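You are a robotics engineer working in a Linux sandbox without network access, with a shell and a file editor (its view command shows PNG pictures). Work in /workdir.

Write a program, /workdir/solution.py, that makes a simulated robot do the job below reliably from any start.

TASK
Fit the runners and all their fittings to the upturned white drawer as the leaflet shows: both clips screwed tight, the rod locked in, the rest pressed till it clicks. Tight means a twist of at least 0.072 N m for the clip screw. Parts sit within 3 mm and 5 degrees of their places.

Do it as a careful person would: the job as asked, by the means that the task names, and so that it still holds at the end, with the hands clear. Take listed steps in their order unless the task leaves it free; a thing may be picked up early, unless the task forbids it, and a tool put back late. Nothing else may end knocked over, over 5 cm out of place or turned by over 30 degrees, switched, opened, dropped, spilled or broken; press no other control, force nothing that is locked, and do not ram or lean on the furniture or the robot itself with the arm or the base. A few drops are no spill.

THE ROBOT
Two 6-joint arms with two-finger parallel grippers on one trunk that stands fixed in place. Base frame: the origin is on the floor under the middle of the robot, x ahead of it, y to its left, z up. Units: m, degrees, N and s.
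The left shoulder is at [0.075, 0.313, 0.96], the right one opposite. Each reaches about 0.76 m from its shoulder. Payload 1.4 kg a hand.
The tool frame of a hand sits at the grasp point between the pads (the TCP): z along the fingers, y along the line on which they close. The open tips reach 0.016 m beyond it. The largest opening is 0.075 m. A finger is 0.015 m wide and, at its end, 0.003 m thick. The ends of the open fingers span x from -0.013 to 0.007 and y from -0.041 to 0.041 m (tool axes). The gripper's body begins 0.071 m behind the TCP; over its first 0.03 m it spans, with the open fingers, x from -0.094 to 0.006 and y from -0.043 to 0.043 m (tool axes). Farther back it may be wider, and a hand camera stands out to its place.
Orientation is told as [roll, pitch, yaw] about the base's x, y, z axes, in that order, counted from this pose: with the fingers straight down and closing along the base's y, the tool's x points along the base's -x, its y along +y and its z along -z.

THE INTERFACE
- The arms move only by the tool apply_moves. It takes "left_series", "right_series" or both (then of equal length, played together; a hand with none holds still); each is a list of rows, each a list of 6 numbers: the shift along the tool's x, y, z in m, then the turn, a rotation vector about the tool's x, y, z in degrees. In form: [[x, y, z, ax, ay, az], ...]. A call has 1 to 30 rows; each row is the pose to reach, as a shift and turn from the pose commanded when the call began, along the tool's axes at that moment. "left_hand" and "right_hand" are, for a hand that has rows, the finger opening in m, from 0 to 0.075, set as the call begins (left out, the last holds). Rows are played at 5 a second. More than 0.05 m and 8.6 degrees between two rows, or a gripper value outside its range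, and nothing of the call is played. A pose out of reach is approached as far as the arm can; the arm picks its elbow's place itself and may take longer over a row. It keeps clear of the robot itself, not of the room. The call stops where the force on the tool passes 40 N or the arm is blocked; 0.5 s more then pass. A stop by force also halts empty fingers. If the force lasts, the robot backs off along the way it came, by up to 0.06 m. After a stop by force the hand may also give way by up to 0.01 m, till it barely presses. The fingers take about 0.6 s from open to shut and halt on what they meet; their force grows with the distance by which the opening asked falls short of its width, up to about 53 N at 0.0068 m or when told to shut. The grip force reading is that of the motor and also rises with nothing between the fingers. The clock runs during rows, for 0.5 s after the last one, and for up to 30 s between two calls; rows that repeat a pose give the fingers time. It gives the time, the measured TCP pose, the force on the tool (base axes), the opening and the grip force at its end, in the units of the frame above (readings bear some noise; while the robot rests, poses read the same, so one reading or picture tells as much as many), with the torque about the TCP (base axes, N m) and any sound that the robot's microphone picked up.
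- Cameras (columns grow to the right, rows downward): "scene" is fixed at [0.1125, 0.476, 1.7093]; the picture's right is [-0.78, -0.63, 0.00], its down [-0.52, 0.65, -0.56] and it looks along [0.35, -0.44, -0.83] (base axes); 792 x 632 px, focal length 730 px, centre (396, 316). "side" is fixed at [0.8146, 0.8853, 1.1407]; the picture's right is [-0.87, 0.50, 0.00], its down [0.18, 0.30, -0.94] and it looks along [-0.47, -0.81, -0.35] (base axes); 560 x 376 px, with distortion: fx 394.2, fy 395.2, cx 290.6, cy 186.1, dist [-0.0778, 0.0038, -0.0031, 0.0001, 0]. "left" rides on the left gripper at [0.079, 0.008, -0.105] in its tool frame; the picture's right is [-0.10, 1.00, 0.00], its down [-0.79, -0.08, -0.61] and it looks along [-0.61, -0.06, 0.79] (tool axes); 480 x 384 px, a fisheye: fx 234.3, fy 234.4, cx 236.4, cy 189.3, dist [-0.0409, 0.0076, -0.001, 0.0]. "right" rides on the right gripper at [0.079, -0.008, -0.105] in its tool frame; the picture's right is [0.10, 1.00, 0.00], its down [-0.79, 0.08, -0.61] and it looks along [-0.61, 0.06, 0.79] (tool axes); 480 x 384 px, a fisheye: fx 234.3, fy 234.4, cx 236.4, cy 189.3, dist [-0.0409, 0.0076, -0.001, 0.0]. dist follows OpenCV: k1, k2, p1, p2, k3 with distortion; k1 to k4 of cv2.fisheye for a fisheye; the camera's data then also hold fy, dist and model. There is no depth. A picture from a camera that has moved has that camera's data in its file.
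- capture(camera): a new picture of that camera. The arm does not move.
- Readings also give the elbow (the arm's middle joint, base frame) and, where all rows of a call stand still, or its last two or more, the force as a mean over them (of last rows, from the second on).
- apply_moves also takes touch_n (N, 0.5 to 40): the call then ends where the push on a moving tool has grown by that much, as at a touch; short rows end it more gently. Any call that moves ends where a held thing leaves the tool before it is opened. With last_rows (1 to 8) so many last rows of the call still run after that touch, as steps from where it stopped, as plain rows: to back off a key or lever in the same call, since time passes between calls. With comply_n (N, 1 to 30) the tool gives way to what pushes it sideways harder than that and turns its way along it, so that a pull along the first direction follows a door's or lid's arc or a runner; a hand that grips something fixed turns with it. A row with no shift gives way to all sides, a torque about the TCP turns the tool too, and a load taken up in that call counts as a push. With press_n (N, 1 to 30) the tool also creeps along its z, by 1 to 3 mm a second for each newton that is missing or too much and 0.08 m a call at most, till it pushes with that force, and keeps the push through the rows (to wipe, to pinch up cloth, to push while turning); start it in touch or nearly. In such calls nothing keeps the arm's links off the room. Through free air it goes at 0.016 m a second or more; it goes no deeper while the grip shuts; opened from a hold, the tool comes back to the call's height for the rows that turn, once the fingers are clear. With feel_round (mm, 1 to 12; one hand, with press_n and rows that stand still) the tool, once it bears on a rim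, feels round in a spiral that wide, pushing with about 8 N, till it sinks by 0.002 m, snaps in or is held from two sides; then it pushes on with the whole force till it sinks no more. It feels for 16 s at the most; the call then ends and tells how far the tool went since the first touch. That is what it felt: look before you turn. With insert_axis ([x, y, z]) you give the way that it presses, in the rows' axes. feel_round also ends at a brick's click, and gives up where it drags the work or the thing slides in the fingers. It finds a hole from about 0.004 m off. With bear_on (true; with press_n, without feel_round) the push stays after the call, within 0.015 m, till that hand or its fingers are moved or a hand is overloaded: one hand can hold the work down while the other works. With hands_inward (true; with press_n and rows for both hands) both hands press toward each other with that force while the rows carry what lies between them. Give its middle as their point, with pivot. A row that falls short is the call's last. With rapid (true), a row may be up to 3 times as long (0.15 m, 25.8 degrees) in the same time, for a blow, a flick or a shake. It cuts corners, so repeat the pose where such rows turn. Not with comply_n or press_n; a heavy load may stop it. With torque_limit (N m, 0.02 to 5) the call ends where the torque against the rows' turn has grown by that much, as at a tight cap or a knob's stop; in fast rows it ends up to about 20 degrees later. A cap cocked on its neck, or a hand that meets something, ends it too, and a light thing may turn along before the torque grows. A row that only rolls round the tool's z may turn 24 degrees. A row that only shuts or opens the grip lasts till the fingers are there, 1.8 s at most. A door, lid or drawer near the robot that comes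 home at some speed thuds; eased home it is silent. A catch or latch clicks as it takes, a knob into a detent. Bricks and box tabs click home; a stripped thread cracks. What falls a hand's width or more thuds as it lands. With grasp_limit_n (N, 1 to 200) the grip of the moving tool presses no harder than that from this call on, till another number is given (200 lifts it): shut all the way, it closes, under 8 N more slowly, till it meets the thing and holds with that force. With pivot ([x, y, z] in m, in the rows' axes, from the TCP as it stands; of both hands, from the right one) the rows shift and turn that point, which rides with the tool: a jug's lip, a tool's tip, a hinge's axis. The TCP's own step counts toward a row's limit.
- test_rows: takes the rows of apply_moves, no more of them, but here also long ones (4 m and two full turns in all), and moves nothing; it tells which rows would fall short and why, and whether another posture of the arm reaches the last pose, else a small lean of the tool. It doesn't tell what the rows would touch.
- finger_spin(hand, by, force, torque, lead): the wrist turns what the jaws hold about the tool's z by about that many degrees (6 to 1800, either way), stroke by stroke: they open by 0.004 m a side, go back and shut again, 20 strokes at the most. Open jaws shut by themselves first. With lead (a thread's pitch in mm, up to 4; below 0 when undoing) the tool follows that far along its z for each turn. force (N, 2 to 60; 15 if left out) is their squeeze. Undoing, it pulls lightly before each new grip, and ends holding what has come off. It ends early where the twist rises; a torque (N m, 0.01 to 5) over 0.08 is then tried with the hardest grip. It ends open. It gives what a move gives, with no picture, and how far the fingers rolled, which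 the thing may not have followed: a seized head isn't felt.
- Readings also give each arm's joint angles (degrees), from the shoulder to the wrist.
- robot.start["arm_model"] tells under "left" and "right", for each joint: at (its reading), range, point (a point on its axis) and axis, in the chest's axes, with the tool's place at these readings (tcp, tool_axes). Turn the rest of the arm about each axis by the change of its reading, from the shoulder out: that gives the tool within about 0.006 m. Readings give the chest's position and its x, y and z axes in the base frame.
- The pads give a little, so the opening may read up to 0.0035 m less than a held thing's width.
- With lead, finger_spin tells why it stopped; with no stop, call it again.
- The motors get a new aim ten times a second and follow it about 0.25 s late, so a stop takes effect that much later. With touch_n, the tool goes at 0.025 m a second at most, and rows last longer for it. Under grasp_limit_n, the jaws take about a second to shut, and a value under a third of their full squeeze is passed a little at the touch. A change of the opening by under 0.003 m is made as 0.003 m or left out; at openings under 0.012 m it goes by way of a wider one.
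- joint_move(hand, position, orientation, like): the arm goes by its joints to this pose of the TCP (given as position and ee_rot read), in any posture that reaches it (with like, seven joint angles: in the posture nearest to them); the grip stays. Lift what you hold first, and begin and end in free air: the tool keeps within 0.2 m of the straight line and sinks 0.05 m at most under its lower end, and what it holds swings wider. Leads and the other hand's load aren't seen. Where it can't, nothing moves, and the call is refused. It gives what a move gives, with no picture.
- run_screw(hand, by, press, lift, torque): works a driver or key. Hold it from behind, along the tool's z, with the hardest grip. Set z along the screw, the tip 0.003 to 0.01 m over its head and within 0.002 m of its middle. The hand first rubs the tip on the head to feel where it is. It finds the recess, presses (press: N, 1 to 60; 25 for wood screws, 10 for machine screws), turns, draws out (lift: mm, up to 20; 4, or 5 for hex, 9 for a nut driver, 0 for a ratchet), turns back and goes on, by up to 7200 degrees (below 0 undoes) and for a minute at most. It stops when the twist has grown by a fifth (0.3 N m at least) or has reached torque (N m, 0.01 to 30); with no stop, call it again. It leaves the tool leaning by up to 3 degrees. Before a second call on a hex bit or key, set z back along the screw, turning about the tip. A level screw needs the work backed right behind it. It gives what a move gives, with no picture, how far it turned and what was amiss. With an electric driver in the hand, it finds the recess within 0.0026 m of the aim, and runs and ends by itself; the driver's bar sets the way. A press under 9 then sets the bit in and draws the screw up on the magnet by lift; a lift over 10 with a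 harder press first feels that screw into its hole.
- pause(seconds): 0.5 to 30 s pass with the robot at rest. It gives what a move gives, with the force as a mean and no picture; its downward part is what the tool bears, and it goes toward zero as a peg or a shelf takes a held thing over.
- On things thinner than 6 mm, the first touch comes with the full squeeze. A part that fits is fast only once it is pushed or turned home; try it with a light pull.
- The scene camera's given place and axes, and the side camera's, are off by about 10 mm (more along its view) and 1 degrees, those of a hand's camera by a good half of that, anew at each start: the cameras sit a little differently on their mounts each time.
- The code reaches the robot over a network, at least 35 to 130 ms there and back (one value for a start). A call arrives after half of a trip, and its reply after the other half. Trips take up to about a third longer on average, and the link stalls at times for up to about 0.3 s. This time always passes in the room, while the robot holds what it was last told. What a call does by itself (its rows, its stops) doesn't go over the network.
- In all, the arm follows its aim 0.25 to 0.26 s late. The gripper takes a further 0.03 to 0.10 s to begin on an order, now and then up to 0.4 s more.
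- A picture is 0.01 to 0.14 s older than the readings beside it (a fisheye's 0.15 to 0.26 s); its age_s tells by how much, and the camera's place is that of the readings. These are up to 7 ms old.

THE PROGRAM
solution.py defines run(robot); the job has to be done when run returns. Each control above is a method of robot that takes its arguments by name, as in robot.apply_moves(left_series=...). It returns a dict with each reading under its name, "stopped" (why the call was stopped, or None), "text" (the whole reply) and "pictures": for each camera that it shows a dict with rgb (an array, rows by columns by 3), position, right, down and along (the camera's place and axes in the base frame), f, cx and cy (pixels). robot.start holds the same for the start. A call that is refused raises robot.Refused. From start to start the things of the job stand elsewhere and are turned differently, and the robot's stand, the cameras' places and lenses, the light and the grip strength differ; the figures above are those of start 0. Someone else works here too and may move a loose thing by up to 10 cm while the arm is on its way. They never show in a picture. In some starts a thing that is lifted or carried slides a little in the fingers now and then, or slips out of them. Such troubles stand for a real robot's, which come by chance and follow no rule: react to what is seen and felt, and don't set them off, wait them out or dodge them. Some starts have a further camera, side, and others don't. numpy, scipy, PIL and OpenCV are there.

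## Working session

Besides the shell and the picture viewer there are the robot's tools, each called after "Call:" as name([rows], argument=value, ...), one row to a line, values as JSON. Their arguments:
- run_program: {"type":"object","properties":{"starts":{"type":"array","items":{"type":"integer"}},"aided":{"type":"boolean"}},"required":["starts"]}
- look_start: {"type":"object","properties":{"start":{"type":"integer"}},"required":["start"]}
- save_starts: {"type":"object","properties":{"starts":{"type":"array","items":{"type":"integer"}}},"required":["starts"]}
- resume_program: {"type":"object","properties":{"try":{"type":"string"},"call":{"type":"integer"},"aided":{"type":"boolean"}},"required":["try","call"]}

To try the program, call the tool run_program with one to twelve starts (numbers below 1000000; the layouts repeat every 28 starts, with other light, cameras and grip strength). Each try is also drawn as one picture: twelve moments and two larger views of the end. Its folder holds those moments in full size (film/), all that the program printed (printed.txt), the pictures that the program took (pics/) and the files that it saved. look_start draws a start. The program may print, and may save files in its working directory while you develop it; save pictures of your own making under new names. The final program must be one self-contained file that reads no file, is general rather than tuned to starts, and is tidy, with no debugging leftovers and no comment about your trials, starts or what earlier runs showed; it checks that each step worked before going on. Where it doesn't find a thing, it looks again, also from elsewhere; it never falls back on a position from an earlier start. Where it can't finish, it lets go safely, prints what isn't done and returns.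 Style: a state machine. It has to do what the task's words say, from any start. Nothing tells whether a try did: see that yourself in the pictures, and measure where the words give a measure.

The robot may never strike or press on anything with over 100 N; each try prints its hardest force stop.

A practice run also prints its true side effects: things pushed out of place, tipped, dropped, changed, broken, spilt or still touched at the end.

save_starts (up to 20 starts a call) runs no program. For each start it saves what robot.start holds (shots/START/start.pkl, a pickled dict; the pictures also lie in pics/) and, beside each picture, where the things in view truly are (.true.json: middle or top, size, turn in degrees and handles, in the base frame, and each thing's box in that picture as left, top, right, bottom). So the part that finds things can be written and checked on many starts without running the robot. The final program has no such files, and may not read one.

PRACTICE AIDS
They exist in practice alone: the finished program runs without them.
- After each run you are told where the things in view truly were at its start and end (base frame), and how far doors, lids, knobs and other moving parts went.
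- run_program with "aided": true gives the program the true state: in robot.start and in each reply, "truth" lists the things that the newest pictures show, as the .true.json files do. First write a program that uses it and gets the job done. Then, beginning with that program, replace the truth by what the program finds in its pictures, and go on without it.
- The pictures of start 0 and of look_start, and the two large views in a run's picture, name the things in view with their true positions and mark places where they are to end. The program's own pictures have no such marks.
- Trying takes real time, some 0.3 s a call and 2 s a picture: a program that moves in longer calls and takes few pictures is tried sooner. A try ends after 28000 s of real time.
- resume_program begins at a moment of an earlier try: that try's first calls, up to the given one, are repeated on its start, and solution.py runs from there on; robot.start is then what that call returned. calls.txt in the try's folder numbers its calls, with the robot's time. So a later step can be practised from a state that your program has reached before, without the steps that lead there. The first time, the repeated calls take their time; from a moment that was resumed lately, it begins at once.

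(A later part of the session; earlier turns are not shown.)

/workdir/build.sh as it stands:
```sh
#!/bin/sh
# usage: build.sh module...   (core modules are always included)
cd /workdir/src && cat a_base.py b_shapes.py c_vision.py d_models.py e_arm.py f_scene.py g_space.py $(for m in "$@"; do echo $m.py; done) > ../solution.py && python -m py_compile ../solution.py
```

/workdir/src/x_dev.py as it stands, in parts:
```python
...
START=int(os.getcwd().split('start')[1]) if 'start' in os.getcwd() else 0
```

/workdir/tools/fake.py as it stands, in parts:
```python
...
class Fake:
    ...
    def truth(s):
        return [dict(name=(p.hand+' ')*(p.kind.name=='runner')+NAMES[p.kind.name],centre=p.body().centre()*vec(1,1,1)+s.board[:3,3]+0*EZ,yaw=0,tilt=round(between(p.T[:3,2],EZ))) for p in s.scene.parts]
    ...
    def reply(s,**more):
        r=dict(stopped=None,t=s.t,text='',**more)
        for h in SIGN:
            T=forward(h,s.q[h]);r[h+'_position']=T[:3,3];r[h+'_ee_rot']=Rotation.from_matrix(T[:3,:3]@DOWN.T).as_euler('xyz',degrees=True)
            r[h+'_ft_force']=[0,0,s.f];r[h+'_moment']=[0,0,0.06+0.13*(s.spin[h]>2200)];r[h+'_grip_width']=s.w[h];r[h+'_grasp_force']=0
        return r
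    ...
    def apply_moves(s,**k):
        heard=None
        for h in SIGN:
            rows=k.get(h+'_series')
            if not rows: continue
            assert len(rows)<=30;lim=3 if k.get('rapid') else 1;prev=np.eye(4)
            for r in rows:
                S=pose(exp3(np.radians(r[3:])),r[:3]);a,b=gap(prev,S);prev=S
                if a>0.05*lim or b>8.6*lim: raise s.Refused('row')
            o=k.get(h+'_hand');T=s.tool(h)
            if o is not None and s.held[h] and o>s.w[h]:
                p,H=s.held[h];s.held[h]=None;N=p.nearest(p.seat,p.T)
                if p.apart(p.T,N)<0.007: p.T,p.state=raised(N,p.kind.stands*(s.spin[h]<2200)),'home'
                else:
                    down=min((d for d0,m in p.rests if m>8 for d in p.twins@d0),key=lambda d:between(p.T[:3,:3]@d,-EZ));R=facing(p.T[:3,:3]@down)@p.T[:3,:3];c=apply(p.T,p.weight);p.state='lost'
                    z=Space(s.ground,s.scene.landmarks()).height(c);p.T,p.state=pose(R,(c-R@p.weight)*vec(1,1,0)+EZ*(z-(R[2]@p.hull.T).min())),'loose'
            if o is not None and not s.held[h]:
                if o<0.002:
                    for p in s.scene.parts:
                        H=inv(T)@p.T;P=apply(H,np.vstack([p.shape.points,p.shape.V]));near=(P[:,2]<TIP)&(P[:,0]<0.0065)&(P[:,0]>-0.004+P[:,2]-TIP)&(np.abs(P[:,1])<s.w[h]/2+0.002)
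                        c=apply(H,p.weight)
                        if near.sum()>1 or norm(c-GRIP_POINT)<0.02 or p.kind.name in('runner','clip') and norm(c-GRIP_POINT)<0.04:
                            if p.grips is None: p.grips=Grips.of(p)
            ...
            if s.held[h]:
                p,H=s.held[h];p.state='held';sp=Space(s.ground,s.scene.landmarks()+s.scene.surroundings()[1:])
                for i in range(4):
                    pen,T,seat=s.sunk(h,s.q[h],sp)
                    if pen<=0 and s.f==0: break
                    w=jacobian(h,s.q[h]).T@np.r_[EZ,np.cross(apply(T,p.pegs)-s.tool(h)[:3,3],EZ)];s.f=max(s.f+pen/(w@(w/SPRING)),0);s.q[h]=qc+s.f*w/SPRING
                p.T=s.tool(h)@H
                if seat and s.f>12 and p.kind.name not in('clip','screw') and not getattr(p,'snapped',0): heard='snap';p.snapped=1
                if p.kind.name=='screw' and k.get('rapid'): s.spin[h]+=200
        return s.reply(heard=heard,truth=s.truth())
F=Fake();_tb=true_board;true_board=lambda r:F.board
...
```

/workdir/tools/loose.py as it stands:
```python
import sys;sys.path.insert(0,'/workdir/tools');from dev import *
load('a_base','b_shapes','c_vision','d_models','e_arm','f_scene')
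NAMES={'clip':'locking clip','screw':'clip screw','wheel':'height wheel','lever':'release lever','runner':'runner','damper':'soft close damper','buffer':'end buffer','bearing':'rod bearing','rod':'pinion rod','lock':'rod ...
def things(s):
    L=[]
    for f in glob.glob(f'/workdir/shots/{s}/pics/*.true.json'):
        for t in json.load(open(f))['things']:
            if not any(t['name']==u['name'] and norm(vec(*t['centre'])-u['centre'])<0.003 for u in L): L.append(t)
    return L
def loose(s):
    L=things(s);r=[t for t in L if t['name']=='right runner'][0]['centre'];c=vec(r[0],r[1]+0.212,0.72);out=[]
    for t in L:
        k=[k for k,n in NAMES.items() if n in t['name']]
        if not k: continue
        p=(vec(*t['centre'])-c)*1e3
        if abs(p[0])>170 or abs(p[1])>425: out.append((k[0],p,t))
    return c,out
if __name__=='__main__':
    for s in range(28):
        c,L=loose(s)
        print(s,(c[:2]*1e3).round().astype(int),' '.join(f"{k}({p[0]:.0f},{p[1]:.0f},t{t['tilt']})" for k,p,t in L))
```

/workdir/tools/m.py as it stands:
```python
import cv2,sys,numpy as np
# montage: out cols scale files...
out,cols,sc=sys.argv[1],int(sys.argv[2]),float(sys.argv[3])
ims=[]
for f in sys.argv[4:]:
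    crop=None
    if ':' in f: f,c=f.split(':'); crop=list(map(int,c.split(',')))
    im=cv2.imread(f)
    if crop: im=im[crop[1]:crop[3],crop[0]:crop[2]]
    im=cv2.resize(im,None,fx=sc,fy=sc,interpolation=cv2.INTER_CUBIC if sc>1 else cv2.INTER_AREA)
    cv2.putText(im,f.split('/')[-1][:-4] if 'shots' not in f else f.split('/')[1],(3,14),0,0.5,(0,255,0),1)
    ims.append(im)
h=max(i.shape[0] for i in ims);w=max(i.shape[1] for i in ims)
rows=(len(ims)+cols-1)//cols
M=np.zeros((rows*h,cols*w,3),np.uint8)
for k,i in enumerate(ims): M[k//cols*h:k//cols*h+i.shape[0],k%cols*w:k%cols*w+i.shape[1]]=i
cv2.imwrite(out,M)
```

```bash
cd /workdir; cat src/g_space.py src/h_grasp.py
```

```text
# ---------------------------------------------------------------- free space

MARGINS = (0.5, 1.5, 2.5, 4, 6, 9, 13, 18)
HEADROOM = (0.3, 0.7, 1.0, 1.2, 4, 8, 12, 17)
BALLS = (21, 35, 47)
CORNER, CELLS = vec(-0.48, -0.68), (940, 1360)
TRAVEL = 5


def hand_points():
    """Points on a hand's skin in mm, with the finger that carries each and how much extra room it wants."""
    rows = []
    profile = np.array(FINGER)[::-1]
    for z in (TIP / MM, 8, 5, 2, -1, -4, -8, -13, -18, -24, -30, -37, -45, -53, -62, -71):
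        near, far, a, b, c, d = (np.interp(z, profile[:, 0], profile[:, k]) for k in range(1, 7))
        zone = int(z < -6) + int(z < -32)
        for s in np.linspace(0, 1, 2 + int((near - far) / (7, 10, 20)[zone])):
            skin = [c + s * (d - c)] + [a + s * (b - a)] * (s in (0, 1))
            rows += [[near + s * (far - near), side * y, z, side, zone] for y in skin for side in (1, -1)]
    rows += [[x, y, z, 0, 2] for x in (-94, -69, -44, -19, 6) for y in (-43, 0, 43) for z in (-71, -86, -101) if y or x in (-94, 6)]
    rows += [[-88, 0, -115, 0, 2], [10, 0, -114, 0, 3], [35, 0, -114, 0, 3], [58, 0, -114, 0, 3]]
    return np.array(sorted(rows, key=lambda row: row[4]), np.float32)


SKIN = hand_points()
TIP_SKIN = int((SKIN[:, 4] == 0).sum())


def skin_at(R, p, opening, rows=SKIN):
    points = (rows[:, :3] * MM) @ R.transpose(0, 2, 1).astype(np.float32) + p[:, None].astype(np.float32)
    return points + rows[:, 3:4] * (R[:, :, 1] * (np.asarray(opening) / 2).reshape(-1, 1)).astype(np.float32)[:, None]


def paint_heights(heights, bodies):
    for body in bodies:
        for s in body.shape.solids:
            if s.flat:
                continue
            V = apply(body.T, s.V)
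            low = np.clip(np.floor((V[:, :2].min(0) - CORNER) / MM), 0, CELLS).astype(int)
            high = np.clip(np.ceil((V[:, :2].max(0) - CORNER) / MM), 0, CELLS).astype(int)
            x, y = (CORNER[k] + (np.arange(low[k], high[k]) + 0.5) * MM for k in (0, 1))
            top, bottom = np.full((len(x), len(y)), 1.0), np.full((len(x), len(y)), -1.0)
            for n, d in zip(s.N @ body.T[:3, :3].T, s.D):
                level = -(d - n @ body.T[:3, 3] + n[0] * x[:, None] + n[1] * y) / (n[2] if abs(n[2]) > 1e-5 else 1e-5)
                top, bottom = (np.minimum(top, level), bottom) if n[2] > -1e-5 else (top, np.maximum(bottom, level))
            window = heights[low[0]:high[0], low[1]:high[1]]
            np.maximum(window, np.where(top >= bottom, top * 1e4, -1000).astype(np.int16), out=window)
    return heights


def ground_heights():
    """The table with the leaflets behind the board and the room's sides, in tenths of a mm."""
    x, y = np.meshgrid(*[CORNER[k] / MM + np.arange(CELLS[k]) + 0.5 for k in (0, 1)], indexing='ij')
    heights = np.where(x > -196, 0.0, -100.0)
    behind = x - np.where(y > -5, 285, 232)
    heights = np.where(behind > 0, np.minimum(1.74 * behind, 270), heights)
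    heights[(y > 640) & (x > -196)] = 100
    heights[y < -585] = 600
    return (heights * 10).astype(np.int16)


def disk(radius):
    s = np.arange(-int(radius + 0.5), int(radius + 0.5) + 1)
    return (np.hypot(s[:, None], s) <= radius + 0.5).astype(np.uint8)


class Space:
    """Height maps of what stands on the table, grown by several margins."""

    def __init__(self, ground, bodies):
        self.heights = grown = paint_heights(ground.copy(), bodies)
        self.fine = np.empty((len(MARGINS), *CELLS), np.int16)
        reached = 0
        for k, (margin, headroom) in enumerate(zip(MARGINS, HEADROOM)):
            grown, reached = cv2.dilate(grown, disk(int(margin + 0.5) - reached)), int(margin + 0.5)
            self.fine[k] = grown + int(10 * headroom)
        small = cv2.dilate(self.heights, np.ones((4, 4), np.uint8), anchor=(0, 0))[::4, ::4]
        self.coarse = np.array([np.max([cv2.dilate(small, disk(s * r / 4)) + int(10 * r * math.sqrt(1 - max(s - 0.2, 0) ** 2))
                                        for s in (0.3, 0.55, 0.8, 1.0)], 0) for r in BALLS])

    @staticmethod
    def cells(points, size=1):
        i, j = (np.clip(((points[..., k] - CORNER[k]) * (1000 / size)).astype(np.int32), 0, CELLS[k] // size - 1) for k in (0, 1))
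        return i * (CELLS[1] // size) + j

    def height(self, points, level=None):
        return (self.heights if level is None else self.fine[level]).ravel()[self.cells(np.asarray(points))] * 1e-4

    def levels(self, points, zones, most):
        """For each set of points, how many of the margins it keeps: 0 means that it strikes something."""
        cells, z = self.cells(points) + zones * self.heights.size, points[..., 2] * 1e4
        kept, alive = np.zeros(len(points), int), np.arange(len(points))
        for level in range(most):
            at = np.minimum(cells[alive] + level * self.heights.size, cells[alive] % self.heights.size + self.fine[1:].size)
            alive = alive[(z[alive] > self.fine.ravel()[at]).all(1)]
            kept[alive] += 1
        return kept

    def clearance(self, hand, R, p, q, opening, most=4, spare=0.0):
        """The number of margins that the hand keeps at each of these poses."""
        opening = np.broadcast_to(opening, len(p))
        centres, sizes = balls_at(hand, R, p, q), np.array([0, 1, 1, 2, 2, 2])
        over = centres[..., 2] - self.coarse.ravel()[self.cells(centres, 4) + sizes * self.coarse[0].size] * 1e-4
        kept = np.where(over.min(1) > spare, most, 0)
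        for rows in (SKIN[:TIP_SKIN], SKIN[TIP_SKIN:]):
            alive = np.flatnonzero(kept)
            for i in np.array_split(alive, 1 + len(alive) // 2000):
                kept[i] = np.minimum(kept[i], self.levels(skin_at(R[i], p[i], opening[i], rows), rows[:, 4].astype(np.int32), most))
        return kept

    def sight(self, eyes, point):
        """Whether the point can be seen from each of these places."""
        s = np.r_[np.arange(0.004, 0.04, 0.004), np.arange(0.04, 0.2, 0.01)]
        ways = (eyes - point) / np.linalg.norm(eyes - point, axis=1, keepdims=True)
        line = point + ways[:, None] * s[:, None]
        return (line[..., 2] > self.height(line)).all(1)


def stack(poses):
    poses = np.asarray(poses)
    return poses[:, :3, :3], poses[:, :3, 3]


def route(arm, space, goal, load=None):
    """Joint angles to pass on the way to the joint angles goal, clear of everything; load is points in the tool frame."""
    hand, start = arm.hand, arm.q

    def raised(q, height, back):
        T = forward(hand, q)
        inward = unit((shoulder(hand) - T[:3, 3]) * vec(1, 1, 0))
        return np.clip(solve(hand, shifted(T, height * EZ + back * inward)), FLOOR + 0.06, HIGH - 0.06)

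    def kept(stops):
        path = np.vstack([np.linspace(a, b, 2 + int(np.abs(b - a).max() / 0.03)) for a, b in zip(stops, stops[1:])])
        R, p = arm.calibration.true_many(path)
        levels = space.clearance(hand, R, p, path, arm.opening, TRAVEL + 1, 0.006)
        if load is not None:
            levels = np.minimum(levels, space.levels(load @ R.transpose(0, 2, 1) + p[:, None], 0, TRAVEL + 1))
        ends = [np.linalg.norm(p - p[k], axis=1) + 0.15 * np.abs(path - path[k]).max(1) for k in (0, -1)]
        wanted = np.minimum(np.minimum(levels[0] + ends[0] // 0.02, levels[-1] + ends[1] // 0.02), TRAVEL + 1)
        room = room_of(hand, path)
        cramped = np.maximum(min(room[0], room[-1], 2.0) - 0.5 - room, 0).sum()
        overboard = 0 if load is None else np.maximum(min(p[0, 0], p[-1, 0], -0.15) - 0.012 - p[:, 0], 0).sum() / 0.05
        floor = np.minimum(np.minimum(p[0, 2] + 0.3 * ends[0], p[-1, 2] + 0.3 * ends[1]) - 0.008, 0.065)
        skimming = np.maximum(floor - p[:, 2], 0).sum() / 0.03
        return float(np.sum(np.maximum(wanted - levels, 0) ** 2 * (1 + 3 * (levels < 2))) + cramped + overboard + skimming)

    plans = [[start, goal]]
    low = [forward(hand, q)[2, 3] - TABLE_HEIGHT for q in (start, goal)]
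    for top in (0.06, 0.1, 0.14, 0.18, 0.22, 0.27):
        for back in (0.0, 0.05, -0.06, -0.12):
            lifts = [[raised(q, h, back * (h > 0.03)) for h in sorted({min(top - z, 0.03), top - z}) if h > 0]
                     for q, z in zip((start, goal), low)]
            plans.append([start] + lifts[0] + lifts[1][::-1] + [goal])
    for top in (0.2, 0.27):
        lifts = [raised(q, max(top - z, 0), 0) for q, z in zip((start, goal), low)]
        plans.append([start, lifts[0], arm.rest, lifts[1], goal])
    faults = []
    for plan in plans:
        faults.append(kept(plan))
        if faults[-1] == 0:
            break
    return plans[int(np.argmin(faults))][1:], min(faults)


def attitudes(leans, step):
    """Tool orientations: every lean in every direction, with every roll."""
    turns = [turn(EZ, a) @ turn(EY, -lean) @ turn(EZ, roll - a) @ DOWN for lean in leans
             for a in np.arange(0, 360, 360 / max(1, round(360 * math.sin(math.radians(lean)) / step)))
             for roll in np.arange(-180, 180, step)]
    return np.array(turns)


VIEW_ATTITUDES = attitudes((0, 15, 30, 45, 60), 20)
VIEW_RAYS = np.array([[0, -0.15, 1], [0, -0.5, 1], [0.45, -0.25, 1], [-0.45, -0.25, 1], [0, 0.1, 1]])


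def viewpoint(arm, space, point, distance, others=(), steep=1.0):
    """Joint angles from which the hand's camera sees the point well, and from another side than the others did."""
    rays = VIEW_RAYS / np.linalg.norm(VIEW_RAYS, axis=1, keepdims=True)
    spots = np.vstack([apply(arm.mount, rays * distance * s) for s in (1, 1.25, 1.6, 2.1)])
    R = np.repeat(VIEW_ATTITUDES, len(spots), 0)
    p = point - (VIEW_ATTITUDES @ spots.T).transpose(0, 2, 1).reshape(-1, 3)
    q, room = arm.calibration.joints_many(R, p)
    eyes = p + R @ arm.mount[:3, 3]
    far = np.linalg.norm(eyes - point, axis=1)
    ways = (eyes - point) / far[:, None]
    cost = 3 * np.log(far / distance) + steep * 3 * (1 - ways[:, 2]) + 0.5 * np.abs(q - arm.q).max(1) \
        + np.tile([0, 0.2, 0.3, 0.3, 0.3], len(p) // len(rays))
    for eye in others:
        cost += 4 * np.exp(-(np.degrees(np.arccos(np.clip(ways @ unit(eye - point), -1, 1))) / 32) ** 2)
    tips = p[:, 2] + TIP * R[:, 2, 2] - 0.04 * np.abs(R[:, 2, 1])
    order = np.flatnonzero((room > 4) & (tips > max(point[2] + 0.022, 0.036)))
    order = order[np.argsort(cost[order])][:1500]
    if not len(order):
        return None
    free = space.clearance(arm.hand, R[order], p[order], q[order], WIDEST, TRAVEL + 3, 0.012) > TRAVEL + 2
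    hidden = sum(~space.sight(eyes[order], point + d * EZ) for d in (0.0, 0.006, 0.014))
    total = cost[order] + hidden + 100 * ~free
    return q[order[total.argmin()]] if total.min() < 50 else None


# ---------------------------------------------------------------- ways to hold a part

GRIP_POINT = vec(1, 0, 7) * MM
TAKING_GAPS = ((7, 7, 0.0), (4.5, 4.5, 0.4), (2.7, 2.7, 1.3), (1.2, 6, 2.2), (6, 1.2, 2.2))
LEAVING_GAPS = ((3.5, 3.5, 0.0), (1.7, 1.7, 0.8))
TIGHTNESS = vec(np.inf, 4.0, 1.8, 0.7, 0.0)
REGRASP = 5.0
STAGES = [(-0.09, 0.3), (-0.11, 0.23), (-0.03, 0.23), (0.0, 0.31), (-0.03, 0.02), (0.07, 0.25), (-0.1, 0.34), (0.04, 0.03)]


def pad_lines():
    """Places on and round a pad in mm: x, z, how far the pad recedes there, and 1 on its rim, 2 inside, 0 beside it."""
    profile, rows = np.array(FINGER)[::-1], []
    for z in (12.7, 10.6, 8.6, 6.6, 4.5, 2, -1, -5, -11, -19, -30, -44, -60):
        near, far, recess = (np.interp(z, profile[:, 0], profile[:, k]) for k in (1, 2, 3))
        for x in np.linspace(far + 0.3, near - 0.3, 2 + int((near - far) / (2.6 if z > -3 else 9))):
            rows.append([x, z, recess, 0 if z > 11 else 1 + (-3 < z < 9 and far + 1.5 < x < near - 1.5)])
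        rows += [[x, z, recess, 0] for x in (far - 2, near + 2)]
    return np.array(rows, np.float32)


PAD = pad_lines()


def extents(solids, points, axis):
    """Where lines through the points, along an axis of the solids' frame, first enter and last leave them."""
    low, high = np.full(len(points), np.inf), np.full(len(points), -np.inf)
    for s in solids:
        across = np.delete(np.arange(3), axis)
        at = np.flatnonzero(((points >= s.V.min(0)) & (points <= s.V.max(0)))[:, across].all(1))
        slope = np.where(np.abs(s.N[:, axis]) < 1e-6, 1e-6, s.N[:, axis])
        t = -(points[at][:, across] @ s.N[:, across].T + s.D) / slope
        enter, leave = t[:, slope < 0].max(1), t[:, slope > 0].min(1)
        at, enter, leave = at[enter < leave], enter[enter < leave], leave[enter < leave]
        low[at], high[at] = np.minimum(low[at], enter), np.maximum(high[at], leave)
    return low, high


class Grips:
    """Tool poses in a part's frame that hold it, with the width held, the width to pass over and a cost."""

    def __init__(self, R, p, width, span, cost, attitude):
        self.R, self.p, self.width, self.span, self.cost, self.attitude = R, p, width, span, cost, attitude

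    def __len__(self):
        return len(self.p)

    @staticmethod
    def single(held, width):
        G = inv(held)
        return Grips(G[None, :3, :3], G[None, :3, 3], vec(width), vec(width), vec(0), np.zeros(1, int))

    @staticmethod
    def of(part):
        solids = [s for s in part.shape.solids if not s.flat]
        main = np.vstack([s.V for s in solids[:3 if part.kind.name == 'bearing' else 1]])
        low, high = np.maximum(main.min(0), -0.078), np.minimum(main.max(0), 0.078)
        if part.kind.name == 'damper':
            solids = solids[:-1]
        elif part.kind.name == 'screw':
            low[2] = -0.006
        steps = [np.linspace(a + MM, b - MM, 7 if b - a > 0.012 else 5) for a, b in zip(low, high)]
        along = None if part.axis is None else int(part.axis.argmax())
        found = []
        for axis in range(3) if along is None else (1, along):
            u, v = np.delete(np.arange(3), axis)
            spots = np.array([a * np.eye(3)[u] + b * np.eye(3)[v] for a in steps[u] for b in steps[v]])
            for sign in (1, -1)[:1 if axis == 1 and len(part.twins) > 1 else 2]:
                for swing in range(0, 1 if axis == along else 360, 10):
                    y = sign * np.eye(3)[axis]
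                    z = turn(y, swing) @ np.eye(3)[u]
                    found.append(Grips._tried(part, solids, np.c_[np.cross(y, z), y, z], spots, axis, len(found)))
        return Grips(*map(np.concatenate, zip(*found)))

    @staticmethod
    def _tried(part, solids, R, spots, axis, attitude):
        p = spots - R @ GRIP_POINT
        lines = p[:, None] + (PAD[:, :2] * MM) @ R[:, ::2].T
        low, high = (e.reshape(len(p), -1) for e in extents(solids, lines.reshape(-1, 3), axis))
        low, high, on, inner = low + PAD[:, 2] * MM, high - PAD[:, 2] * MM, PAD[:, 3] > 0, PAD[:, 3] > 1
        bottom, top = np.minimum(low[:, on].min(1), 1), np.maximum(high[:, on].max(1), -1)
        both = (low < bottom[:, None] + 0.4 * MM) & (high > top[:, None] - 0.4 * MM)
        middle, count = (top + bottom) / 2, (both & inner).sum(1)
        span = 2 * np.maximum(high.max(1) - middle, middle - low.min(1))
        p[:, axis] += middle
        palm = (part.shape.points[::4] - p[:, None]) @ R
        clear = ~((palm[..., 2] < -0.06) & (palm[..., 0] > -0.1) & (palm[..., 0] < 0.11)).any(1)
        keep = np.flatnonzero((count > 1) & (span < WIDEST - 0.004) & (top - bottom > 0.003) & clear)
        touch = both[keep] & on
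        centre = touch @ PAD[:, :2] / touch.sum(1, keepdims=True)
        spread = np.sqrt((touch * ((PAD[:, :2] - centre[:, None]) ** 2).sum(2)).sum(1) / touch.sum(1))
        depth = TIP / MM - np.where(touch, PAD[:, 1], 99).min(1)
        lever = np.linalg.norm(np.delete(spots[keep] - part.balance, axis, 1), axis=1) / (0.6 * part.shape.radius + 0.004)
        cost = 2.5 / spread + 8 / depth ** 2 + 1.5 * (np.abs(centre[:, 0] - 1) / 6) ** 3 + 0.6 * lever ** 2 - 0.7
        return np.repeat(R[None], len(keep), 0), p[keep], (top - bottom)[keep], span[keep], cost, np.full(len(keep), attitude)


def rate(arm, space, R, p, width, span, gaps, rise=0.0):
    """The cost of standing at each tool pose with the fingers round a part, and the number of the best gaps."""
    cost, choice = np.full(len(p), np.inf), np.zeros(len(p), int)
    at = np.flatnonzero(R[:, 2, 2] < -0.3)
    if len(at):
        q, room = arm.calibration.joints_many(R[at], p[at])
        at, q, room = at[room > 2], q[room > 2], room[room > 2]
    if len(at) and rise:
        room = np.minimum(room, arm.calibration.joints_many(R[at], p[at] + rise * EZ)[1])
        at, q, room = at[room > 2], q[room > 2], room[room > 2]
    if not len(at):
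        return cost, choice
    shut = space.clearance(arm.hand, R[at], p[at], q, width[at])
    for k, (a, b, price) in enumerate(gaps):
        i = np.flatnonzero((cost[at] > price + TIGHTNESS[shut]) & (span[at] + (a + b) * MM < WIDEST))
        if len(i):
            j = at[i]
            level = space.clearance(arm.hand, R[j], p[j] + R[j, :, 1] * (a - b) * MM / 2, q[i], span[j] + (a + b) * MM)
            total = price + TIGHTNESS[np.minimum(level, shut[i])]
            choice[j[total < cost[j]]] = k
            cost[j] = np.minimum(cost[j], total)
    cost[at] += np.maximum(6 / room - 0.4, 0) + 1.5 * R[at, 2, 1] ** 2
    return cost, choice


def placed(grips, R, p):
    """The grips' tool poses for a part at each of these poses, and the number of the grip in each."""
    return (R[:, None] @ grips.R).reshape(-1, 3, 3), (grips.p @ R.transpose(0, 2, 1) + p[:, None]).reshape(-1, 3), \
        np.tile(np.arange(len(grips)), len(R))


def turned(R, p, turns, pivots):
    return turns @ R, pivots + (turns @ (p - pivots)[..., None])[..., 0]


def approach(T):
    """The way up from a grip that keeps the pads sliding along the part."""
    return unit(EZ - T[2, 1] * T[:3, 1])


class Plan:
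    """Chooses grips that bring a part home, by way of laying it down and taking it anew where one grip won't do."""

    def __init__(self, arm, part, space):
        if part.grips is None:
            part.grips = Grips.of(part)
        self.arm, self.part, self.space, self.grips = arm, part, space, part.grips
        self.onward = self.at_seat(self.grips).min(0)
        self.stages = self.values = None

    def at_seat(self, grips):
        """The cost of bringing the part home with each grip, for each of its turns that look the same."""
        part = self.part
        at = part.seat[:3, 3] + part.kind.stands * EZ
        R, p, g = placed(grips, part.seat[:3, :3] @ part.twins, np.tile(at, (len(part.twins), 1)))
        cost = rate(self.arm, self.space, R, p, grips.width[g], grips.span[g], LEAVING_GAPS, part.kind.depth + 0.006)[0]
        overhang = np.linalg.norm((R @ (WRIST - GRIP_POINT))[:, :2], axis=1)
        aside = np.linalg.norm((grips.p + grips.R @ GRIP_POINT - part.pegs)[g, :2], axis=1) / (0.012 + 0.1 * part.shape.radius)
        return (cost + 3 * (1 + R[:, 2, 2]) + 5 * overhang + 0.6 * np.minimum(aside, 1.5) ** 2).reshape(len(part.twins), -1)

    def _stances(self, grips, down, margin, tilted):
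        """Tool poses for the part lying on the plane z = 0, or held a little short of that; their costs, grips and turns."""
        part = self.part
        turns = facing(down) @ part.twins
        R, p, g = placed(grips, turns, -turns @ part.balance)
        twin = np.repeat(np.arange(len(turns)), len(grips))
        keep = (R[:, 2, 2] < -0.15) & (np.abs(R[:, 2, 1]) < (0.9 if part.axis is None or len(grips) == 1 else 0.3))
        R, p, g, twin = R[keep], p[keep], g[keep], twin[keep]
        lean = np.cross(R[:, :, 2], -EZ) + 1e-9
        lean = lean / np.linalg.norm(lean, axis=1, keepdims=True) * math.radians(tilted * min(16, max(margin - 7, 0)))
        lean = Rotation.from_rotvec(lean).as_matrix() if len(R) else R
        R, p = turned(R, p, lean, 0 * p)
        p[:, 2] += 0.0015 * tilted - ((lean @ turns[twin])[:, 2] @ (part.hull - part.balance).T).min(1)
        sides = SKIN[:, 3] * R[:, 2, 1:2] * (grips.span[g, None] / 2 + 0.003)
        heights = (R[:, 2] @ SKIN[:, :3].T * MM + p[:, 2:] + sides) / MM
        level = sum((heights > np.take(HEADROOM, k + SKIN[:, 4].astype(int))).all(1) for k in range(4))
        keep = level > 0
        return R[keep], p[keep], TIGHTNESS[level[keep]] + 1.2 * tilted, g[keep], twin[keep]

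    def _on_stages(self, grips, rest, gaps, tilted):
        """For each stage of this rest and each grip: the cost of standing there, and the tool poses that were judged."""
        stages = [s for s in self.stages if s[0] == rest]
        R, p, flat, g, twin = self._stances(grips, *self.part.rests[rest], tilted)
        costs = np.full((len(stages), len(grips)), np.inf)
        if not len(p) or not stages:
            return costs, []
        order = np.argsort(flat + 0.3 * grips.cost[g])
        _, first, member = np.unique((twin * 1000 + grips.attitude[g])[order], return_index=True, return_inverse=True)
        first, member = order[first], member[np.argsort(order)]
        frames = np.array([s[1] for s in stages])
        Rs, ps, _ = placed(Grips(R[first], p[first], *[None] * 4), frames[:, :3, :3], frames[:, :3, 3])
        each = np.tile(g[first], len(stages))
        cost = rate(self.arm, self.space, Rs, ps, grips.width[each], grips.span[each], gaps, 0.02)[0].reshape(len(stages), -1)
        cost = cost[:, member] + flat - np.minimum(flat[first][member], cost[:, member])
        np.minimum.at(costs, (np.arange(len(stages))[:, None], g), cost)
        return costs, [frame @ pose(R[i], p[i]) for frame, i in zip(frames, cost.argmin(1))]

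    def _find_stages(self):
        """Flat free places where the part can lie: the rest, a frame on the ground and the part's pose."""
        part, space, self.stages, places = self.part, self.space, [], 0
        for x, y in STAGES:
            at, before = vec(x, y * self.arm.side, 0), len(self.stages)
            at[2] = (BOARD_TOP if y > 0.15 else FLOOR_TOP) * MM
            if places == 4 or y < 0.15 and list(PAINTS)[main_paint(part)] in ('ivory', 'steel', 'grey'):
                continue
            for rest, (down, margin) in enumerate(part.rests):
                for yaw in range(0, 360 * (margin > 9), 30):
                    frame, R = pose(turn(EZ, yaw), at), facing(down)
                    T = frame @ pose(R, -R @ part.balance - EZ * (R[2] @ (part.hull - part.balance).T).min())
                    points = apply(T, part.shape.points[::5])
                    if np.abs(space.height(points, 5) - HEADROOM[5] * MM - at[2]).max() < 0.002:
                        self.stages.append((rest, frame, T))
            places += len(self.stages) > before
        self.stages.sort(key=lambda s: s[0])

    def widen(self):
        """Works out what it costs to get home from each stage, and with each grip by way of a stage."""
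        if self.stages is not None:
            return
        self._find_stages()
        self.values = np.zeros(0)
        if not self.stages:
            return
        rests = range(len(self.part.rests))
        take = np.vstack([self._on_stages(self.grips, rest, TAKING_GAPS[1:2], 0)[0] for rest in rests]) + self.grips.cost
        lay = np.min([np.vstack([self._on_stages(self.grips, rest, LEAVING_GAPS[:1], tilted)[0] for rest in rests])
                      for tilted in (0, 1)], 0)
        risk = np.array([REGRASP + 25 / self.part.rests[s[0]][1] for s in self.stages])
        for _ in range(4):
            self.values = (take + self.onward).min(1) + risk
            self.onward = np.minimum(self.onward, (lay + self.values[:, None]).min(0))

    def _taking(self, skewed, failed):
        part, grips = self.part, self.grips
        twins = part.twins
        R, p, g = placed(grips, part.T[:3, :3] @ twins, np.tile(part.T[:3, 3], (len(twins), 1)))
        twin, extra, span = np.repeat(np.arange(len(twins)), len(grips)), np.zeros(len(g)), grips.span[g]
        keep = np.flatnonzero((R[:, 2, 2] < (0.1 if skewed else -0.3)) & np.isfinite(self.onward[g]))
        R, p, g, twin, extra, span = (a[keep] for a in (R, p, g, twin, extra, span))
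        if skewed and len(g):
            most = min(0.52, 0.016 / part.shape.radius)
            skews = np.array([s * most * vec(math.cos(a), 0, math.sin(a))
                              for s, n in ((0.5, 6), (1, 10)) for a in np.arange(n) * 2 * math.pi / n])
            keep = np.argsort(grips.cost[g] + np.random.default_rng(len(failed)).uniform(0, 3, len(g)))[:6000]
            size, pivots = np.linalg.norm(skews, axis=1), p[keep] + R[keep] @ GRIP_POINT
            R = (R[keep, None] @ Rotation.from_rotvec(skews).as_matrix()).reshape(-1, 3, 3)
            p = np.repeat(pivots, len(skews), 0) - R @ GRIP_POINT
            span = (span[keep, None] * np.cos(size) + 0.022 * np.sin(size)).ravel()
            g, twin = np.repeat(g[keep], len(skews)), np.repeat(twin[keep], len(skews))
            extra = np.tile(1 + 3 * (size / most) ** 2, len(keep))
        if not len(g):
            return None
        cost, choice = rate(self.arm, self.space, R, p, grips.width[g], span, TAKING_GAPS, 0.02)
        cost += grips.cost[g] + self.onward[g] + extra + 1.0 * (1 + R[:, 2, 2])
        for T in failed:
            cost += 4 * np.exp((np.sum(R * T[:3, :3], (1, 2)) - 3) / 0.15)
        for i in np.argsort(cost)[:60]:
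            if not np.isfinite(cost[i]):
                break
            a, b, _ = TAKING_GAPS[choice[i]]
            take = Take(pose(R[i], p[i] + R[i, :, 1] * (a - b) * MM / 2), span[i] + (a + b) * MM, grips.width[g[i]],
                        inv(pose(grips.R[g[i]], grips.p[g[i]])), part.T @ pose(twins[twin[i]]), cost[i], skewed)
            if self.open_above(take.tool, take.opening):
                return take
        return None

    def open_above(self, T, opening):
        p = T[:3, 3] + np.outer((0.004, 0.01, 0.018, 0.026), approach(T))
        R = np.repeat(T[None, :3, :3], len(p), 0)
        q, room = self.arm.calibration.joints_many(R, p)
        return room.min() > 0.5 and self.space.clearance(self.arm.hand, R, p, q, opening, 1).all()

    def take(self, failed=()):
        """The best way to take the part from where it lies, or None; failed lists tool poses that didn't work."""
        best = self._taking(False, failed)
        if best is None or best.cost > REGRASP + 3:
            self.widen()
            best = self._taking(False, failed)
        if best is None or best.cost > 2 * REGRASP + 3:
            best = min(filter(None, (best, self._taking(True, failed))), key=lambda take: take.cost, default=None)
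        return best

    def leave(self, held, width, home=True):
        """Where the held part is to go: its pose, and whether that is its seat. None if there is no place for it."""
        grip, part = Grips.single(held, width), self.part
        direct = self.at_seat(grip)[:, 0] + (0 if home else np.inf)
        options = [(direct.min() - 2, part.seat @ pose(part.twins[direct.argmin()]), True)]
        if direct.min() > REGRASP + 3:
            self.widen()
            for rest in range(len(part.rests)):
                values = np.minimum(self.values[[s[0] == rest for s in self.stages]], 40)
                for tilted in (0, 0.5, 1):
                    costs, tools = self._on_stages(grip, rest, LEAVING_GAPS, tilted)
                    options += [(cost + value, tool @ held, False) for cost, value, tool in zip(costs[:, 0], values, tools)]
        best = min(options, key=lambda option: option[0])
        return best[1:] if np.isfinite(best[0]) else None


class Take:
    """A planned grip: the tool's pose and opening, the width held, the part's pose in the hand and where it lies."""

    def __init__(self, tool, opening, width, held, lying, cost, skewed):
        self.tool, self.opening, self.width, self.held = tool, opening, width, held
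        self.lying, self.cost, self.skewed = lying, cost, skewed
```

```bash
cd /workdir; cat src/i_find.py; sed -i 's/p\.weight/p.balance/g' tools/fake.py; sh build.sh i_find h_grasp j_job x_dev x_run x_all && echo built
```

```text
# ---------------------------------------------------------------- finding parts

WOOD, NEUTRAL, RED, ORANGE, BLUE = range(5)
WOODEN = ('table', 'board', 'block', 'walnut', 'pit')
FAMILY = np.array([WOOD if name in WOODEN else {'red': RED, 'orange': ORANGE, 'blue': BLUE}.get(name, NEUTRAL) for name in PAINTS])
TINTS = {'board': (0, 0, 0), 'table': (-0.2, -0.26, -0.26), 'white': (0.17, 0.3, 0.54)}
LIGHTNESS = {'black': -1.05, 'steel': -0.2, 'grey': -0.25, 'ivory': 0.1}


def main_paint(part):
    return part.shape.solids[0].paint


def colours_of(view, bodies):
    """Each pixel's colour family and lightness, judged against the wood and the drawer in the same picture."""
    if view.colours is None:
        logs = np.log(cv2.GaussianBlur(view.rgb, (0, 0), 0.7) + 3)
        y, x = np.mgrid[4:view.height:8, 4:view.width:8].reshape(2, -1)
        rays = view.rays(np.c_[x, y])
        depth, _, _, paint, _ = cast(view.T[:3, 3], rays, bodies)
        paint[~view.inside(np.c_[x, y]) | ~on_table(view.T[:3, 3] + rays * np.minimum(depth, 9)[:, None])] = 0
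        known = [logs[y, x][paint == PAINT[name]] - tint for name, tint in TINTS.items()]
        known = np.vstack(known) if sum(map(len, known)) > 10 else np.log(COLOURS[[PAINT['board']]])
        logs -= np.median(known - known[:, 1:2], 0) + np.median(known[:, 1])
        red, blue = logs[..., 0] - logs[..., 1], logs[..., 2] - logs[..., 1]
        cool, light = blue - red, logs[..., 1]
        rules = [(red > 0.26) & (blue < -0.55 * red) & (cool < np.interp(light, (-1.8, -0.8), (-1.3, -0.55))), (red > 0.5), cool > 0.75,
                 cool > np.interp(light, (-1.9, -1.5, -1.15, -0.5), (-0.25, -0.12, 0.02, 0.16))]
        view.colours = np.select(rules, [ORANGE, RED, BLUE, NEUTRAL], WOOD).astype(np.uint8), light
    return view.colours


def on_table(points):
    """Whether points lie where nothing but the table and the job's things is to be seen."""
    x, y = points[:, 0], points[:, 1]
    behind = np.where(y > 0, 0.283, 0.235) + 0.2 * (np.abs(y) > 0.54)
    return (points[:, 2] > -0.001) & (x > -0.1945) & (x < behind) & (y > -0.6) & (y < 0.58)


class Patch:
    """The pixels of a view round a place: what is known to lie there, and where something else shows."""

    def __init__(self, view, scene, part=None, centre=None, radius=None):
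        bodies = scene.landmarks(part) + scene.surroundings(part) + view.riders()
        family, light = colours_of(view, bodies)
        self.view, self.eye = view, view.T[:3, 3]
        low, high = vec(0, 0), vec(view.width, view.height)
        if centre is not None:
            middle, reach = view.project(centre)[0], 1.15 * view.focal[0] * radius / max(norm(centre - self.eye), 0.05) + 3
            low, high = np.clip(middle - reach, low, high - 4), np.clip(middle + reach, low + 4, high)
        window = np.s_[int(low[1]):int(high[1]), int(low[0]):int(high[0])]
        y, x = np.mgrid[window]
        self.size, self.pixels = x.shape, np.c_[x.ravel(), y.ravel()].astype(float)
        self.rays = view.rays(self.pixels)
        self.depth, _, _, paint, normal = cast(self.eye, self.rays, bodies)
        self.behind = self.eye + self.rays * np.minimum(self.depth, 9)[:, None]
        fair = view.inside(self.pixels) & on_table(self.behind) & self._shrunk(self.depth > 0.095, 4)
        wood = self._shrunk(fair & (FAMILY[paint] == WOOD) & (paint > 0))
        white = self._shrunk(fair & (paint == PAINT['white']) & (normal[:, 2] > 0.9))
        self.light, shows = light[window].ravel(), family[window].ravel()
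        dark = self.light < (np.median(self.light[white]) if white.any() else 0) - 0.45
        self.plain = wood | white
        self.shows = np.where(wood | white & ((shows != NEUTRAL) | dark), shows, WOOD)
        self.shows[white & (shows == WOOD) & dark] = NEUTRAL
        self.family = shows

    def _shrunk(self, mask, by=2):
        return cv2.erode(mask.reshape(self.size).astype(np.uint8), disk(by)).ravel() > 0

    def blobs(self, family):
        """The connected areas of one colour family, as lists of pixel numbers."""
        mask = cv2.morphologyEx((self.shows == family).reshape(self.size).astype(np.uint8), cv2.MORPH_OPEN, disk(0.9))
        count, labels = cv2.connectedComponents(cv2.dilate(mask, disk(1.4)))
        labels = (labels * mask).ravel()
        at = np.flatnonzero(labels)
        return [at[labels[at] == k] for k in range(1, count)]

    def drawn(self, body):
        """The pixels in which the body would show, and the colour family of each."""
        depth, _, _, paint, _ = cast(self.eye, self.rays, [body])
        return depth < self.depth + 0.001, FAMILY[paint]

    def cover(self, body):
        """How many of the body's pixels lie before a plain background, and how many of those have its colours."""
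        drawn, family = self.drawn(body)
        drawn &= self.plain
        return vec(drawn.sum(), (self.shows == family)[drawn].sum())


class Spot:
    """A place where a picture shows something that isn't accounted for."""

    def __init__(self, patch, pixels, family):
        behind = patch.behind[pixels]
        ray = unit(patch.rays[pixels].mean(0))
        self.ground = float(np.percentile(behind[:, 2], 30))
        far = (self.ground + 0.007 - patch.eye[2]) / min(ray[2], -0.05)
        self.place, self.family, self.far = patch.eye + far * ray, family, far
        self.area = len(pixels) * (far / patch.view.focal[0]) ** 2
        self.light = float(np.median(patch.light[pixels]))
        self.girth = math.sqrt(np.linalg.eigvalsh(np.cov(patch.pixels[pixels].T))[0] + 0.1) * 4 * far / patch.view.focal[0]

    def unlike(self, part):
        """How badly the spot's size and shade suit the part."""
        paint = main_paint(part)
        if FAMILY[paint] != self.family:
            return math.inf
        size = math.log(self.area / (0.22 * ConvexHull(part.hull).area))
        shade = self.light - LIGHTNESS.get(list(PAINTS)[paint], self.light)
        return (size / (1.1 if size < 0 else 0.5)) ** 2 + (shade / 0.55) ** 2 + self.far / 0.25


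def spots_in(view, scene, part=None):
    patch = Patch(view, scene, part)
    spots = [Spot(patch, pixels, family) for family in (NEUTRAL, RED, ORANGE, BLUE) for pixels in patch.blobs(family) if len(pixels) > 14]
    return [s for s in spots if s.area > 25 * MM * MM and s.girth > 0.0045 and s.far < 0.42]


def even_turns(step):
    """Downward directions spread evenly over the sphere."""
    n = int(41253 / step ** 2)
    z, a = 1 - (2 * np.arange(n) + 1) / n, np.arange(n) * math.pi * (3 - math.sqrt(5))
    return np.c_[np.sqrt(1 - z * z) * np.cos(a), np.sqrt(1 - z * z) * np.sin(a), z]


def orientations(part):
    """Orientations to try for a loose part, with a mark on those in which it lies flat."""
    if part.axis is None:
        downs = even_turns(13)
    else:
        downs = np.array([turn(EY, a) @ part.axis for a in range(0, 181, 6)])
    yaws = lambda step: np.array([turn(EZ, a) for a in range(0, 360, step)])
    flat = np.vstack([yaws(4) @ facing(down) for down, _ in part.rests])
    others = np.vstack([yaws(12) @ facing(down) for down in downs])
    return np.vstack([flat, others]), np.arange(len(flat) + len(others)) < len(flat)


class Sighting:
    """The pose of a part near a place, from its outline and edges in some views."""

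    def __init__(self, part, views, scene, space, place):
        self.part, self.views, self.space = part, views, space
        self.fixed = scene.landmarks(part) + scene.surroundings(part)
        self.patches = [Patch(v, scene, part, place, 1.5 * part.shape.radius + 0.012) for v in views]
        self.masks = [self._mask(patch, place) for patch in self.patches]
        self.score, self.lead, self.T = 0.0, 0.0, None
        if max(mask.sum() for mask in self.masks) < 20:
            return
        self.ranked = sorted((self.polished(T, flat) for T, flat in self._guesses()), key=lambda found: -found[0])
        self.score, self.T = self.ranked[0][:2]
        self.lead = self.score - max([s for s, T, *_ in self.ranked if part.apart(T, self.T) > 0.004], default=0.0)

    def _mask(self, patch, place):
        mask, way = np.zeros(len(patch.pixels), bool), unit(place - patch.eye)
        blobs = patch.blobs(FAMILY[main_paint(self.part)])
        misses = [np.linalg.norm(patch.rays[b] - way, axis=1).min() * norm(place - patch.eye) for b in blobs]
        near = [(len(b) / (1 + (miss / 0.006) ** 2), i) for i, (b, miss) in enumerate(zip(blobs, misses)) if miss < 0.02]
        if near:
            first = blobs[max(near)[1]]
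            for b in blobs:
                spread = np.linalg.norm(patch.rays[b] - patch.rays[first].mean(0), axis=1).max() * norm(place - patch.eye)
                mask[b] = b is first or (spread < self.part.shape.radius and len(b) > 8)
        return mask

    def _tangents(self):
        """Planes through the cameras that touch the outline, and whether the part surely ends there."""
        normals, offsets, sure, grounds = [], [], [], []
        for patch, mask in zip(self.patches, self.masks):
            if mask.sum() < 20:
                continue
            px, ground = patch.pixels[mask], np.percentile(patch.behind[mask, 2], 20)
            hidden = (~patch.plain | (patch.behind[:, 2] > ground + 0.003)) & ~mask
            hidden = cv2.dilate(hidden.reshape(patch.size).astype(np.uint8), disk(2)).ravel()[mask] > 0
            grounds.append(ground)
            for a in np.arange(16) * math.pi / 8:
                u = vec(math.cos(a), math.sin(a))
                i = (px @ u).argmax()
                edge = px[i] + 0.5 * u
                rays = patch.view.rays(np.array([edge, edge + vec(-u[1], u[0])]))
                normals.append(unit(np.cross(rays[1], rays[0])))
                offsets.append(normals[-1] @ patch.eye)
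                sure.append(not hidden[i])
        return np.array(normals), np.array(offsets), np.array(sure), min(grounds)

    def _guesses(self):
        part, family = self.part, FAMILY[main_paint(self.part)]
        N, D, sure, ground = self._tangents()
        V = np.vstack([s.V for s in part.shape.solids if FAMILY[s.paint] == family])
        V = V[ConvexHull(V).vertices].astype(np.float32)
        R, flat = orientations(part)
        reach = np.vstack([((N @ some).astype(np.float32) @ V.T).max(2) for some in np.array_split(R, 1 + len(R) // 500)])
        A, b = np.vstack([N, EZ]), np.c_[D - reach, ground - (R[:, 2] @ part.hull.T).min(1)]
        weight = np.r_[np.where(sure, 1, 0.02), 6.0]
        p = b * weight @ A @ np.linalg.inv(A.T @ (A * weight[:, None]))
        miss = (p @ A.T - b) / MM
        miss[:, :-1] = np.where(sure, miss[:, :-1], np.minimum(miss[:, :-1], 0))
        cost = np.log1p((miss / 0.8) ** 2).mean(1)
        corners = part.hull[::1 + len(part.hull) // 24] @ R.transpose(0, 2, 1) + p[:, None]
        cost += 0.5 * (corners[..., 2] < self.space.height(corners) - 0.003).mean(1)
        guesses = []
        for wanted, count in ((flat, 5), (~flat, 11)):
            for i in np.flatnonzero(wanted)[np.argsort(cost[wanted])][:400]:
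                T = pose(R[i], p[i])
                if len(guesses) < count and all(angle(part.nearest(T, G)[:3, :3].T @ G[:3, :3]) > 22 for G, _ in guesses):
                    guesses.append((T, flat[i]))
        return guesses

    def polished(self, T, flat):
        """A guess moved on to the pictures' edges, with its score."""
        part = self.part
        prior = stiffness((0.0015, 0.0015, 0.0004), (1.5, 1.5, 8)) if flat else stiffness((0.0015, 0.0015, 0.001), 8)
        body = part.body(T)
        fit = Fit(self.views, [body], self.fixed, body.centre(), prior, None, (4, 2.5, 1.5), 150)
        T = fit.M @ T
        both = either = 0
        for patch, mask in zip(self.patches, self.masks):
            drawn, family = patch.drawn(part.body(T))
            drawn &= patch.plain
            both += (drawn & (patch.shows == family)).sum()
            either += (drawn | mask).sum()
        overlap = both / max(either, 1)
        corners = apply(T, part.hull)
        lowest = (corners[:, 2] - self.space.height(corners)).min()
        leans = self.space.height(corners, 2).max() > corners[:, 2].min() + 0.005
        unlikely = 0.0 if flat else 0.02 if leans else 0.08
        return 0.6 * overlap + 0.4 * fit.score - unlikely - 0.02 * min(max(abs(lowest) / MM - 1.5, 0), 2), T, overlap, fit.score, flat
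built
```

```bash
cd /workdir; python - <<'E'
s=open('tools/fake.py').read()
s=s.replace("""                if p.kind.name=='screw' and k.get('rapid'): s.spin[h]+=200
        return s.reply(heard=heard,truth=s.truth())""","""                if p.kind.name=='screw' and k.get('torque_limit'):
                    s.spin[h]+=600
                    if s.spin[h]>2200: stop='torque'
                elif p.kind.name=='screw' and s.spin[h]>2200: s.q[h]=s.q[h]-np.eye(6)[5]*0.017
        r=s.reply(heard=heard,truth=s.truth());r['stopped']=stop
        return r""").replace("        heard=None\n","        heard=stop=None\n")
open('tools/fake.py','w').write(s)
E
export OMP_NUM_THREADS=1; (timeout 550 python tools/fake.py 4 > /tmp/f4.txt 2>&1 &); timeout 550 python tools/fake.py 1 > /tmp/f1.txt 2>&1; tail -5 /tmp/f1.txt /tmp/f4.txt; grep -A8 TROUBLE fake/f_start1/log.txt | head -40;  grep -A8 TROUBLE fake/f_start4/log.txt | head -40
```

```text
tail: option used in invalid context -- 5
```

```bash
cd /workdir; cat /tmp/f1.txt /tmp/f4.txt | cut -c1-400; tail -n 3 fake/f_start1/log.txt; tail -n 3 fake/f_start4/log.txt
```

```text
left: ['right clip', 'left screw', 'left wheel', 'right runner', 'left runner', 'left damper', 'left buffer', 'right damper', 'right buffer', 'right bearing', 'left bearing', 'rod', 'right lock', 'left lock'] troubles 0 sim 9157 calls 3120 real 313 cpu 312 app
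1 [('left clip', 'loose'), ('right clip', 'loose'), ('right screw', 'slot'), ('left wheel', 'loose'), ('right wheel', 'slot'), ('right lever', 'loose'), ('left runner', 'slot'), ('right runner', 'loose'), ('left damper', 'slot'), ('right damper', 'slot'), ('left buffer', 'loose'), ('right buffer', 'loose'), ('left bearing', 'slot'), ('right bearing', 'slot'), ('rod', 'slot'), ('left lock', 'slot')
left: ['left clip', 'right clip', 'right runner', 'left runner', 'left damper', 'left buffer', 'left bearing', 'rod', 'right lock', 'left lock'] troubles 0 sim 9229 calls 3005 real 303 cpu 302 app
4 [('left clip', 'loose'), ('right clip', 'loose'), ('left screw', 'slot'), ('right screw', 'slot'), ('left wheel', 'slot'), ('right wheel', 'slot'), ('left lever', 'slot'), ('right lever', 'slot'), ('left runner', 'loose'), ('right runner', 'loose'), ('left damper', 'slot'), ('right damper', 'slot'), ('left buffer', 'loose'), ('right buffer', 'loose'), ('left bearing', 'loose'), ('right bearing',
 9151 TIME
 9151 go 1 0
 9157 END sim 9157 calls 3120 real 313 cpu 312 apply_moves 47 capture 113
 9223 TIME
 9223 go 2 0
 9229 END sim 9229 calls 3005 real 303 cpu 302 apply_moves 47 capture 124
```

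```bash
cd /workdir; cat > src/x_mode.py <<'E'
LIMIT=800
def DEV(job):
    hand='left' if START//28%2==0 else 'right'
    job.order=[p for p in job.order if p.hand==hand and p.kind.name not in('rod',)]
E
sh build.sh i_find h_grasp j_job x_dev x_run x_mode && echo ok; python tools/loose.py | head -30 | cut -c1-260
```

```text
ok
0 [503  55] lever(197,185,t90) buffer(188,348,t91) bearing(198,95,t90) buffer(193,-338,t91)
1 [503 -65] lever(189,196,t90) wheel(50,446,t90) buffer(-187,274,t91) lever(184,-308,t90) buffer(187,-152,t91)
2 [453 -15] lever(-23,452,t90) buffer(-107,447,t91) bearing(76,451,t90) lock(198,344,t0) wheel(8,-453,t90) buffer(186,-95,t91)
3 [ 503 -115] clip(181,160,t36) wheel(-67,439,t38) buffer(189,337,t91) bearing(67,442,t113) buffer(-89,-445,t180) damper(189,-389,t90)
4 [ 353 -115] buffer(65,444,t91) bearing(191,232,t90) buffer(-146,-445,t145)
5 [453  35] wheel(216,375,t180) buffer(-79,444,t91) damper(192,298,t90) wheel(-184,-367,t42) buffer(187,-383,t91)
6 [503 -15] buffer(-136,441,t91) bearing(-190,409,t90) wheel(188,-174,t0) buffer(207,-308,t91)
7 [553 -65] wheel(-185,402,t38) bearing(195,182,t90) buffer(-186,-264,t91)
8 [553 -15] wheel(-50,442,t38) buffer(26,444,t50) lock(192,259,t25) wheel(-185,-362,t38) buffer(-129,-443,t91)
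9 [353  35] lever(197,256,t167) wheel(-165,440,t38) buffer(185,290,t91) wheel(-75,-438,t60) buffer(-53,-447,t91)
10 [453 -65] lock(43,444,t8) wheel(-188,-144,t90) buffer(-65,-445,t91)
11 [453  85] wheel(204,358,t180) buffer(-190,201,t91) bearing(-106,442,t113) lock(183,211,t51) buffer(192,-377,t180)
12 [ 503 -115] wheel(-183,246,t48) buffer(-184,435,t91) lock(189,276,t43) wheel(-145,-443,t0) buffer(-187,-362,t91)
13 [503 -65] damper(189,73,t90) bearing(-13,442,t113) lock(195,333,t0) lever(-78,-446,t90)
14 [353  85] screw(-185,330,t82) lever(189,285,t90) wheel(-183,383,t53) buffer(-47,461,t91) buffer(186,-278,t91)
15 [353 -15] wheel(-75,446,t90) runner(208,367,t90) buffer(21,-442,t91)
16 [ 403 -115] wheel(-143,443,t90) buffer(32,457,t91) wheel(216,-275,t180) buffer(-193,-359,t91)
17 [ 453 -115] buffer(-165,446,t180) lever(189,-281,t167) wheel(199,-181,t90) buffer(-187,-360,t91)
18 [503  35] wheel(-158,472,t180) buffer(189,389,t91) damper(191,306,t90) lever(196,-367,t90) wheel(10,-439,t46)
19 [453  85] buffer(-25,443,t91) bearing(-66,450,t90) lock(190,363,t0) buffer(24,-443,t91)
20 [353 -15] clip(181,-305,t34) screw(39,486,t82) lever(-39,448,t90) buffer(61,448,t91) bearing(193,192,t90)
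21 [553 -65] wheel(-157,438,t59) buffer(186,193,t91) bearing(-19,449,t90) lever(-137,-440,t90) wheel(-184,-385,t90)
22 [403 -65] wheel(35,445,t90) buffer(-187,322,t91) bearing(194,66,t90) wheel(-185,-267,t38) buffer(-187,-307,t91)
23 [503  35] lever(192,327,t90) buffer(-30,444,t91) wheel(185,-243,t38) buffer(-188,-115,t91)
24 [503  35] buffer(-75,458,t91) bearing(61,455,t90) lever(-191,-352,t90) buffer(-187,-386,t145) damper(193,-243,t90)
25 [453  35] buffer(-78,441,t91) bearing(86,452,t90) wheel(-184,-332,t44)
26 [503  35] wheel(-89,438,t47) buffer(193,312,t91) bearing(45,449,t90) wheel(-183,-371,t48) buffer(206,-279,t91)
27 [403  35] bearing(-163,445,t90) lever(-16,-441,t90) wheel(190,-220,t90) buffer(-190,-257,t91)
```

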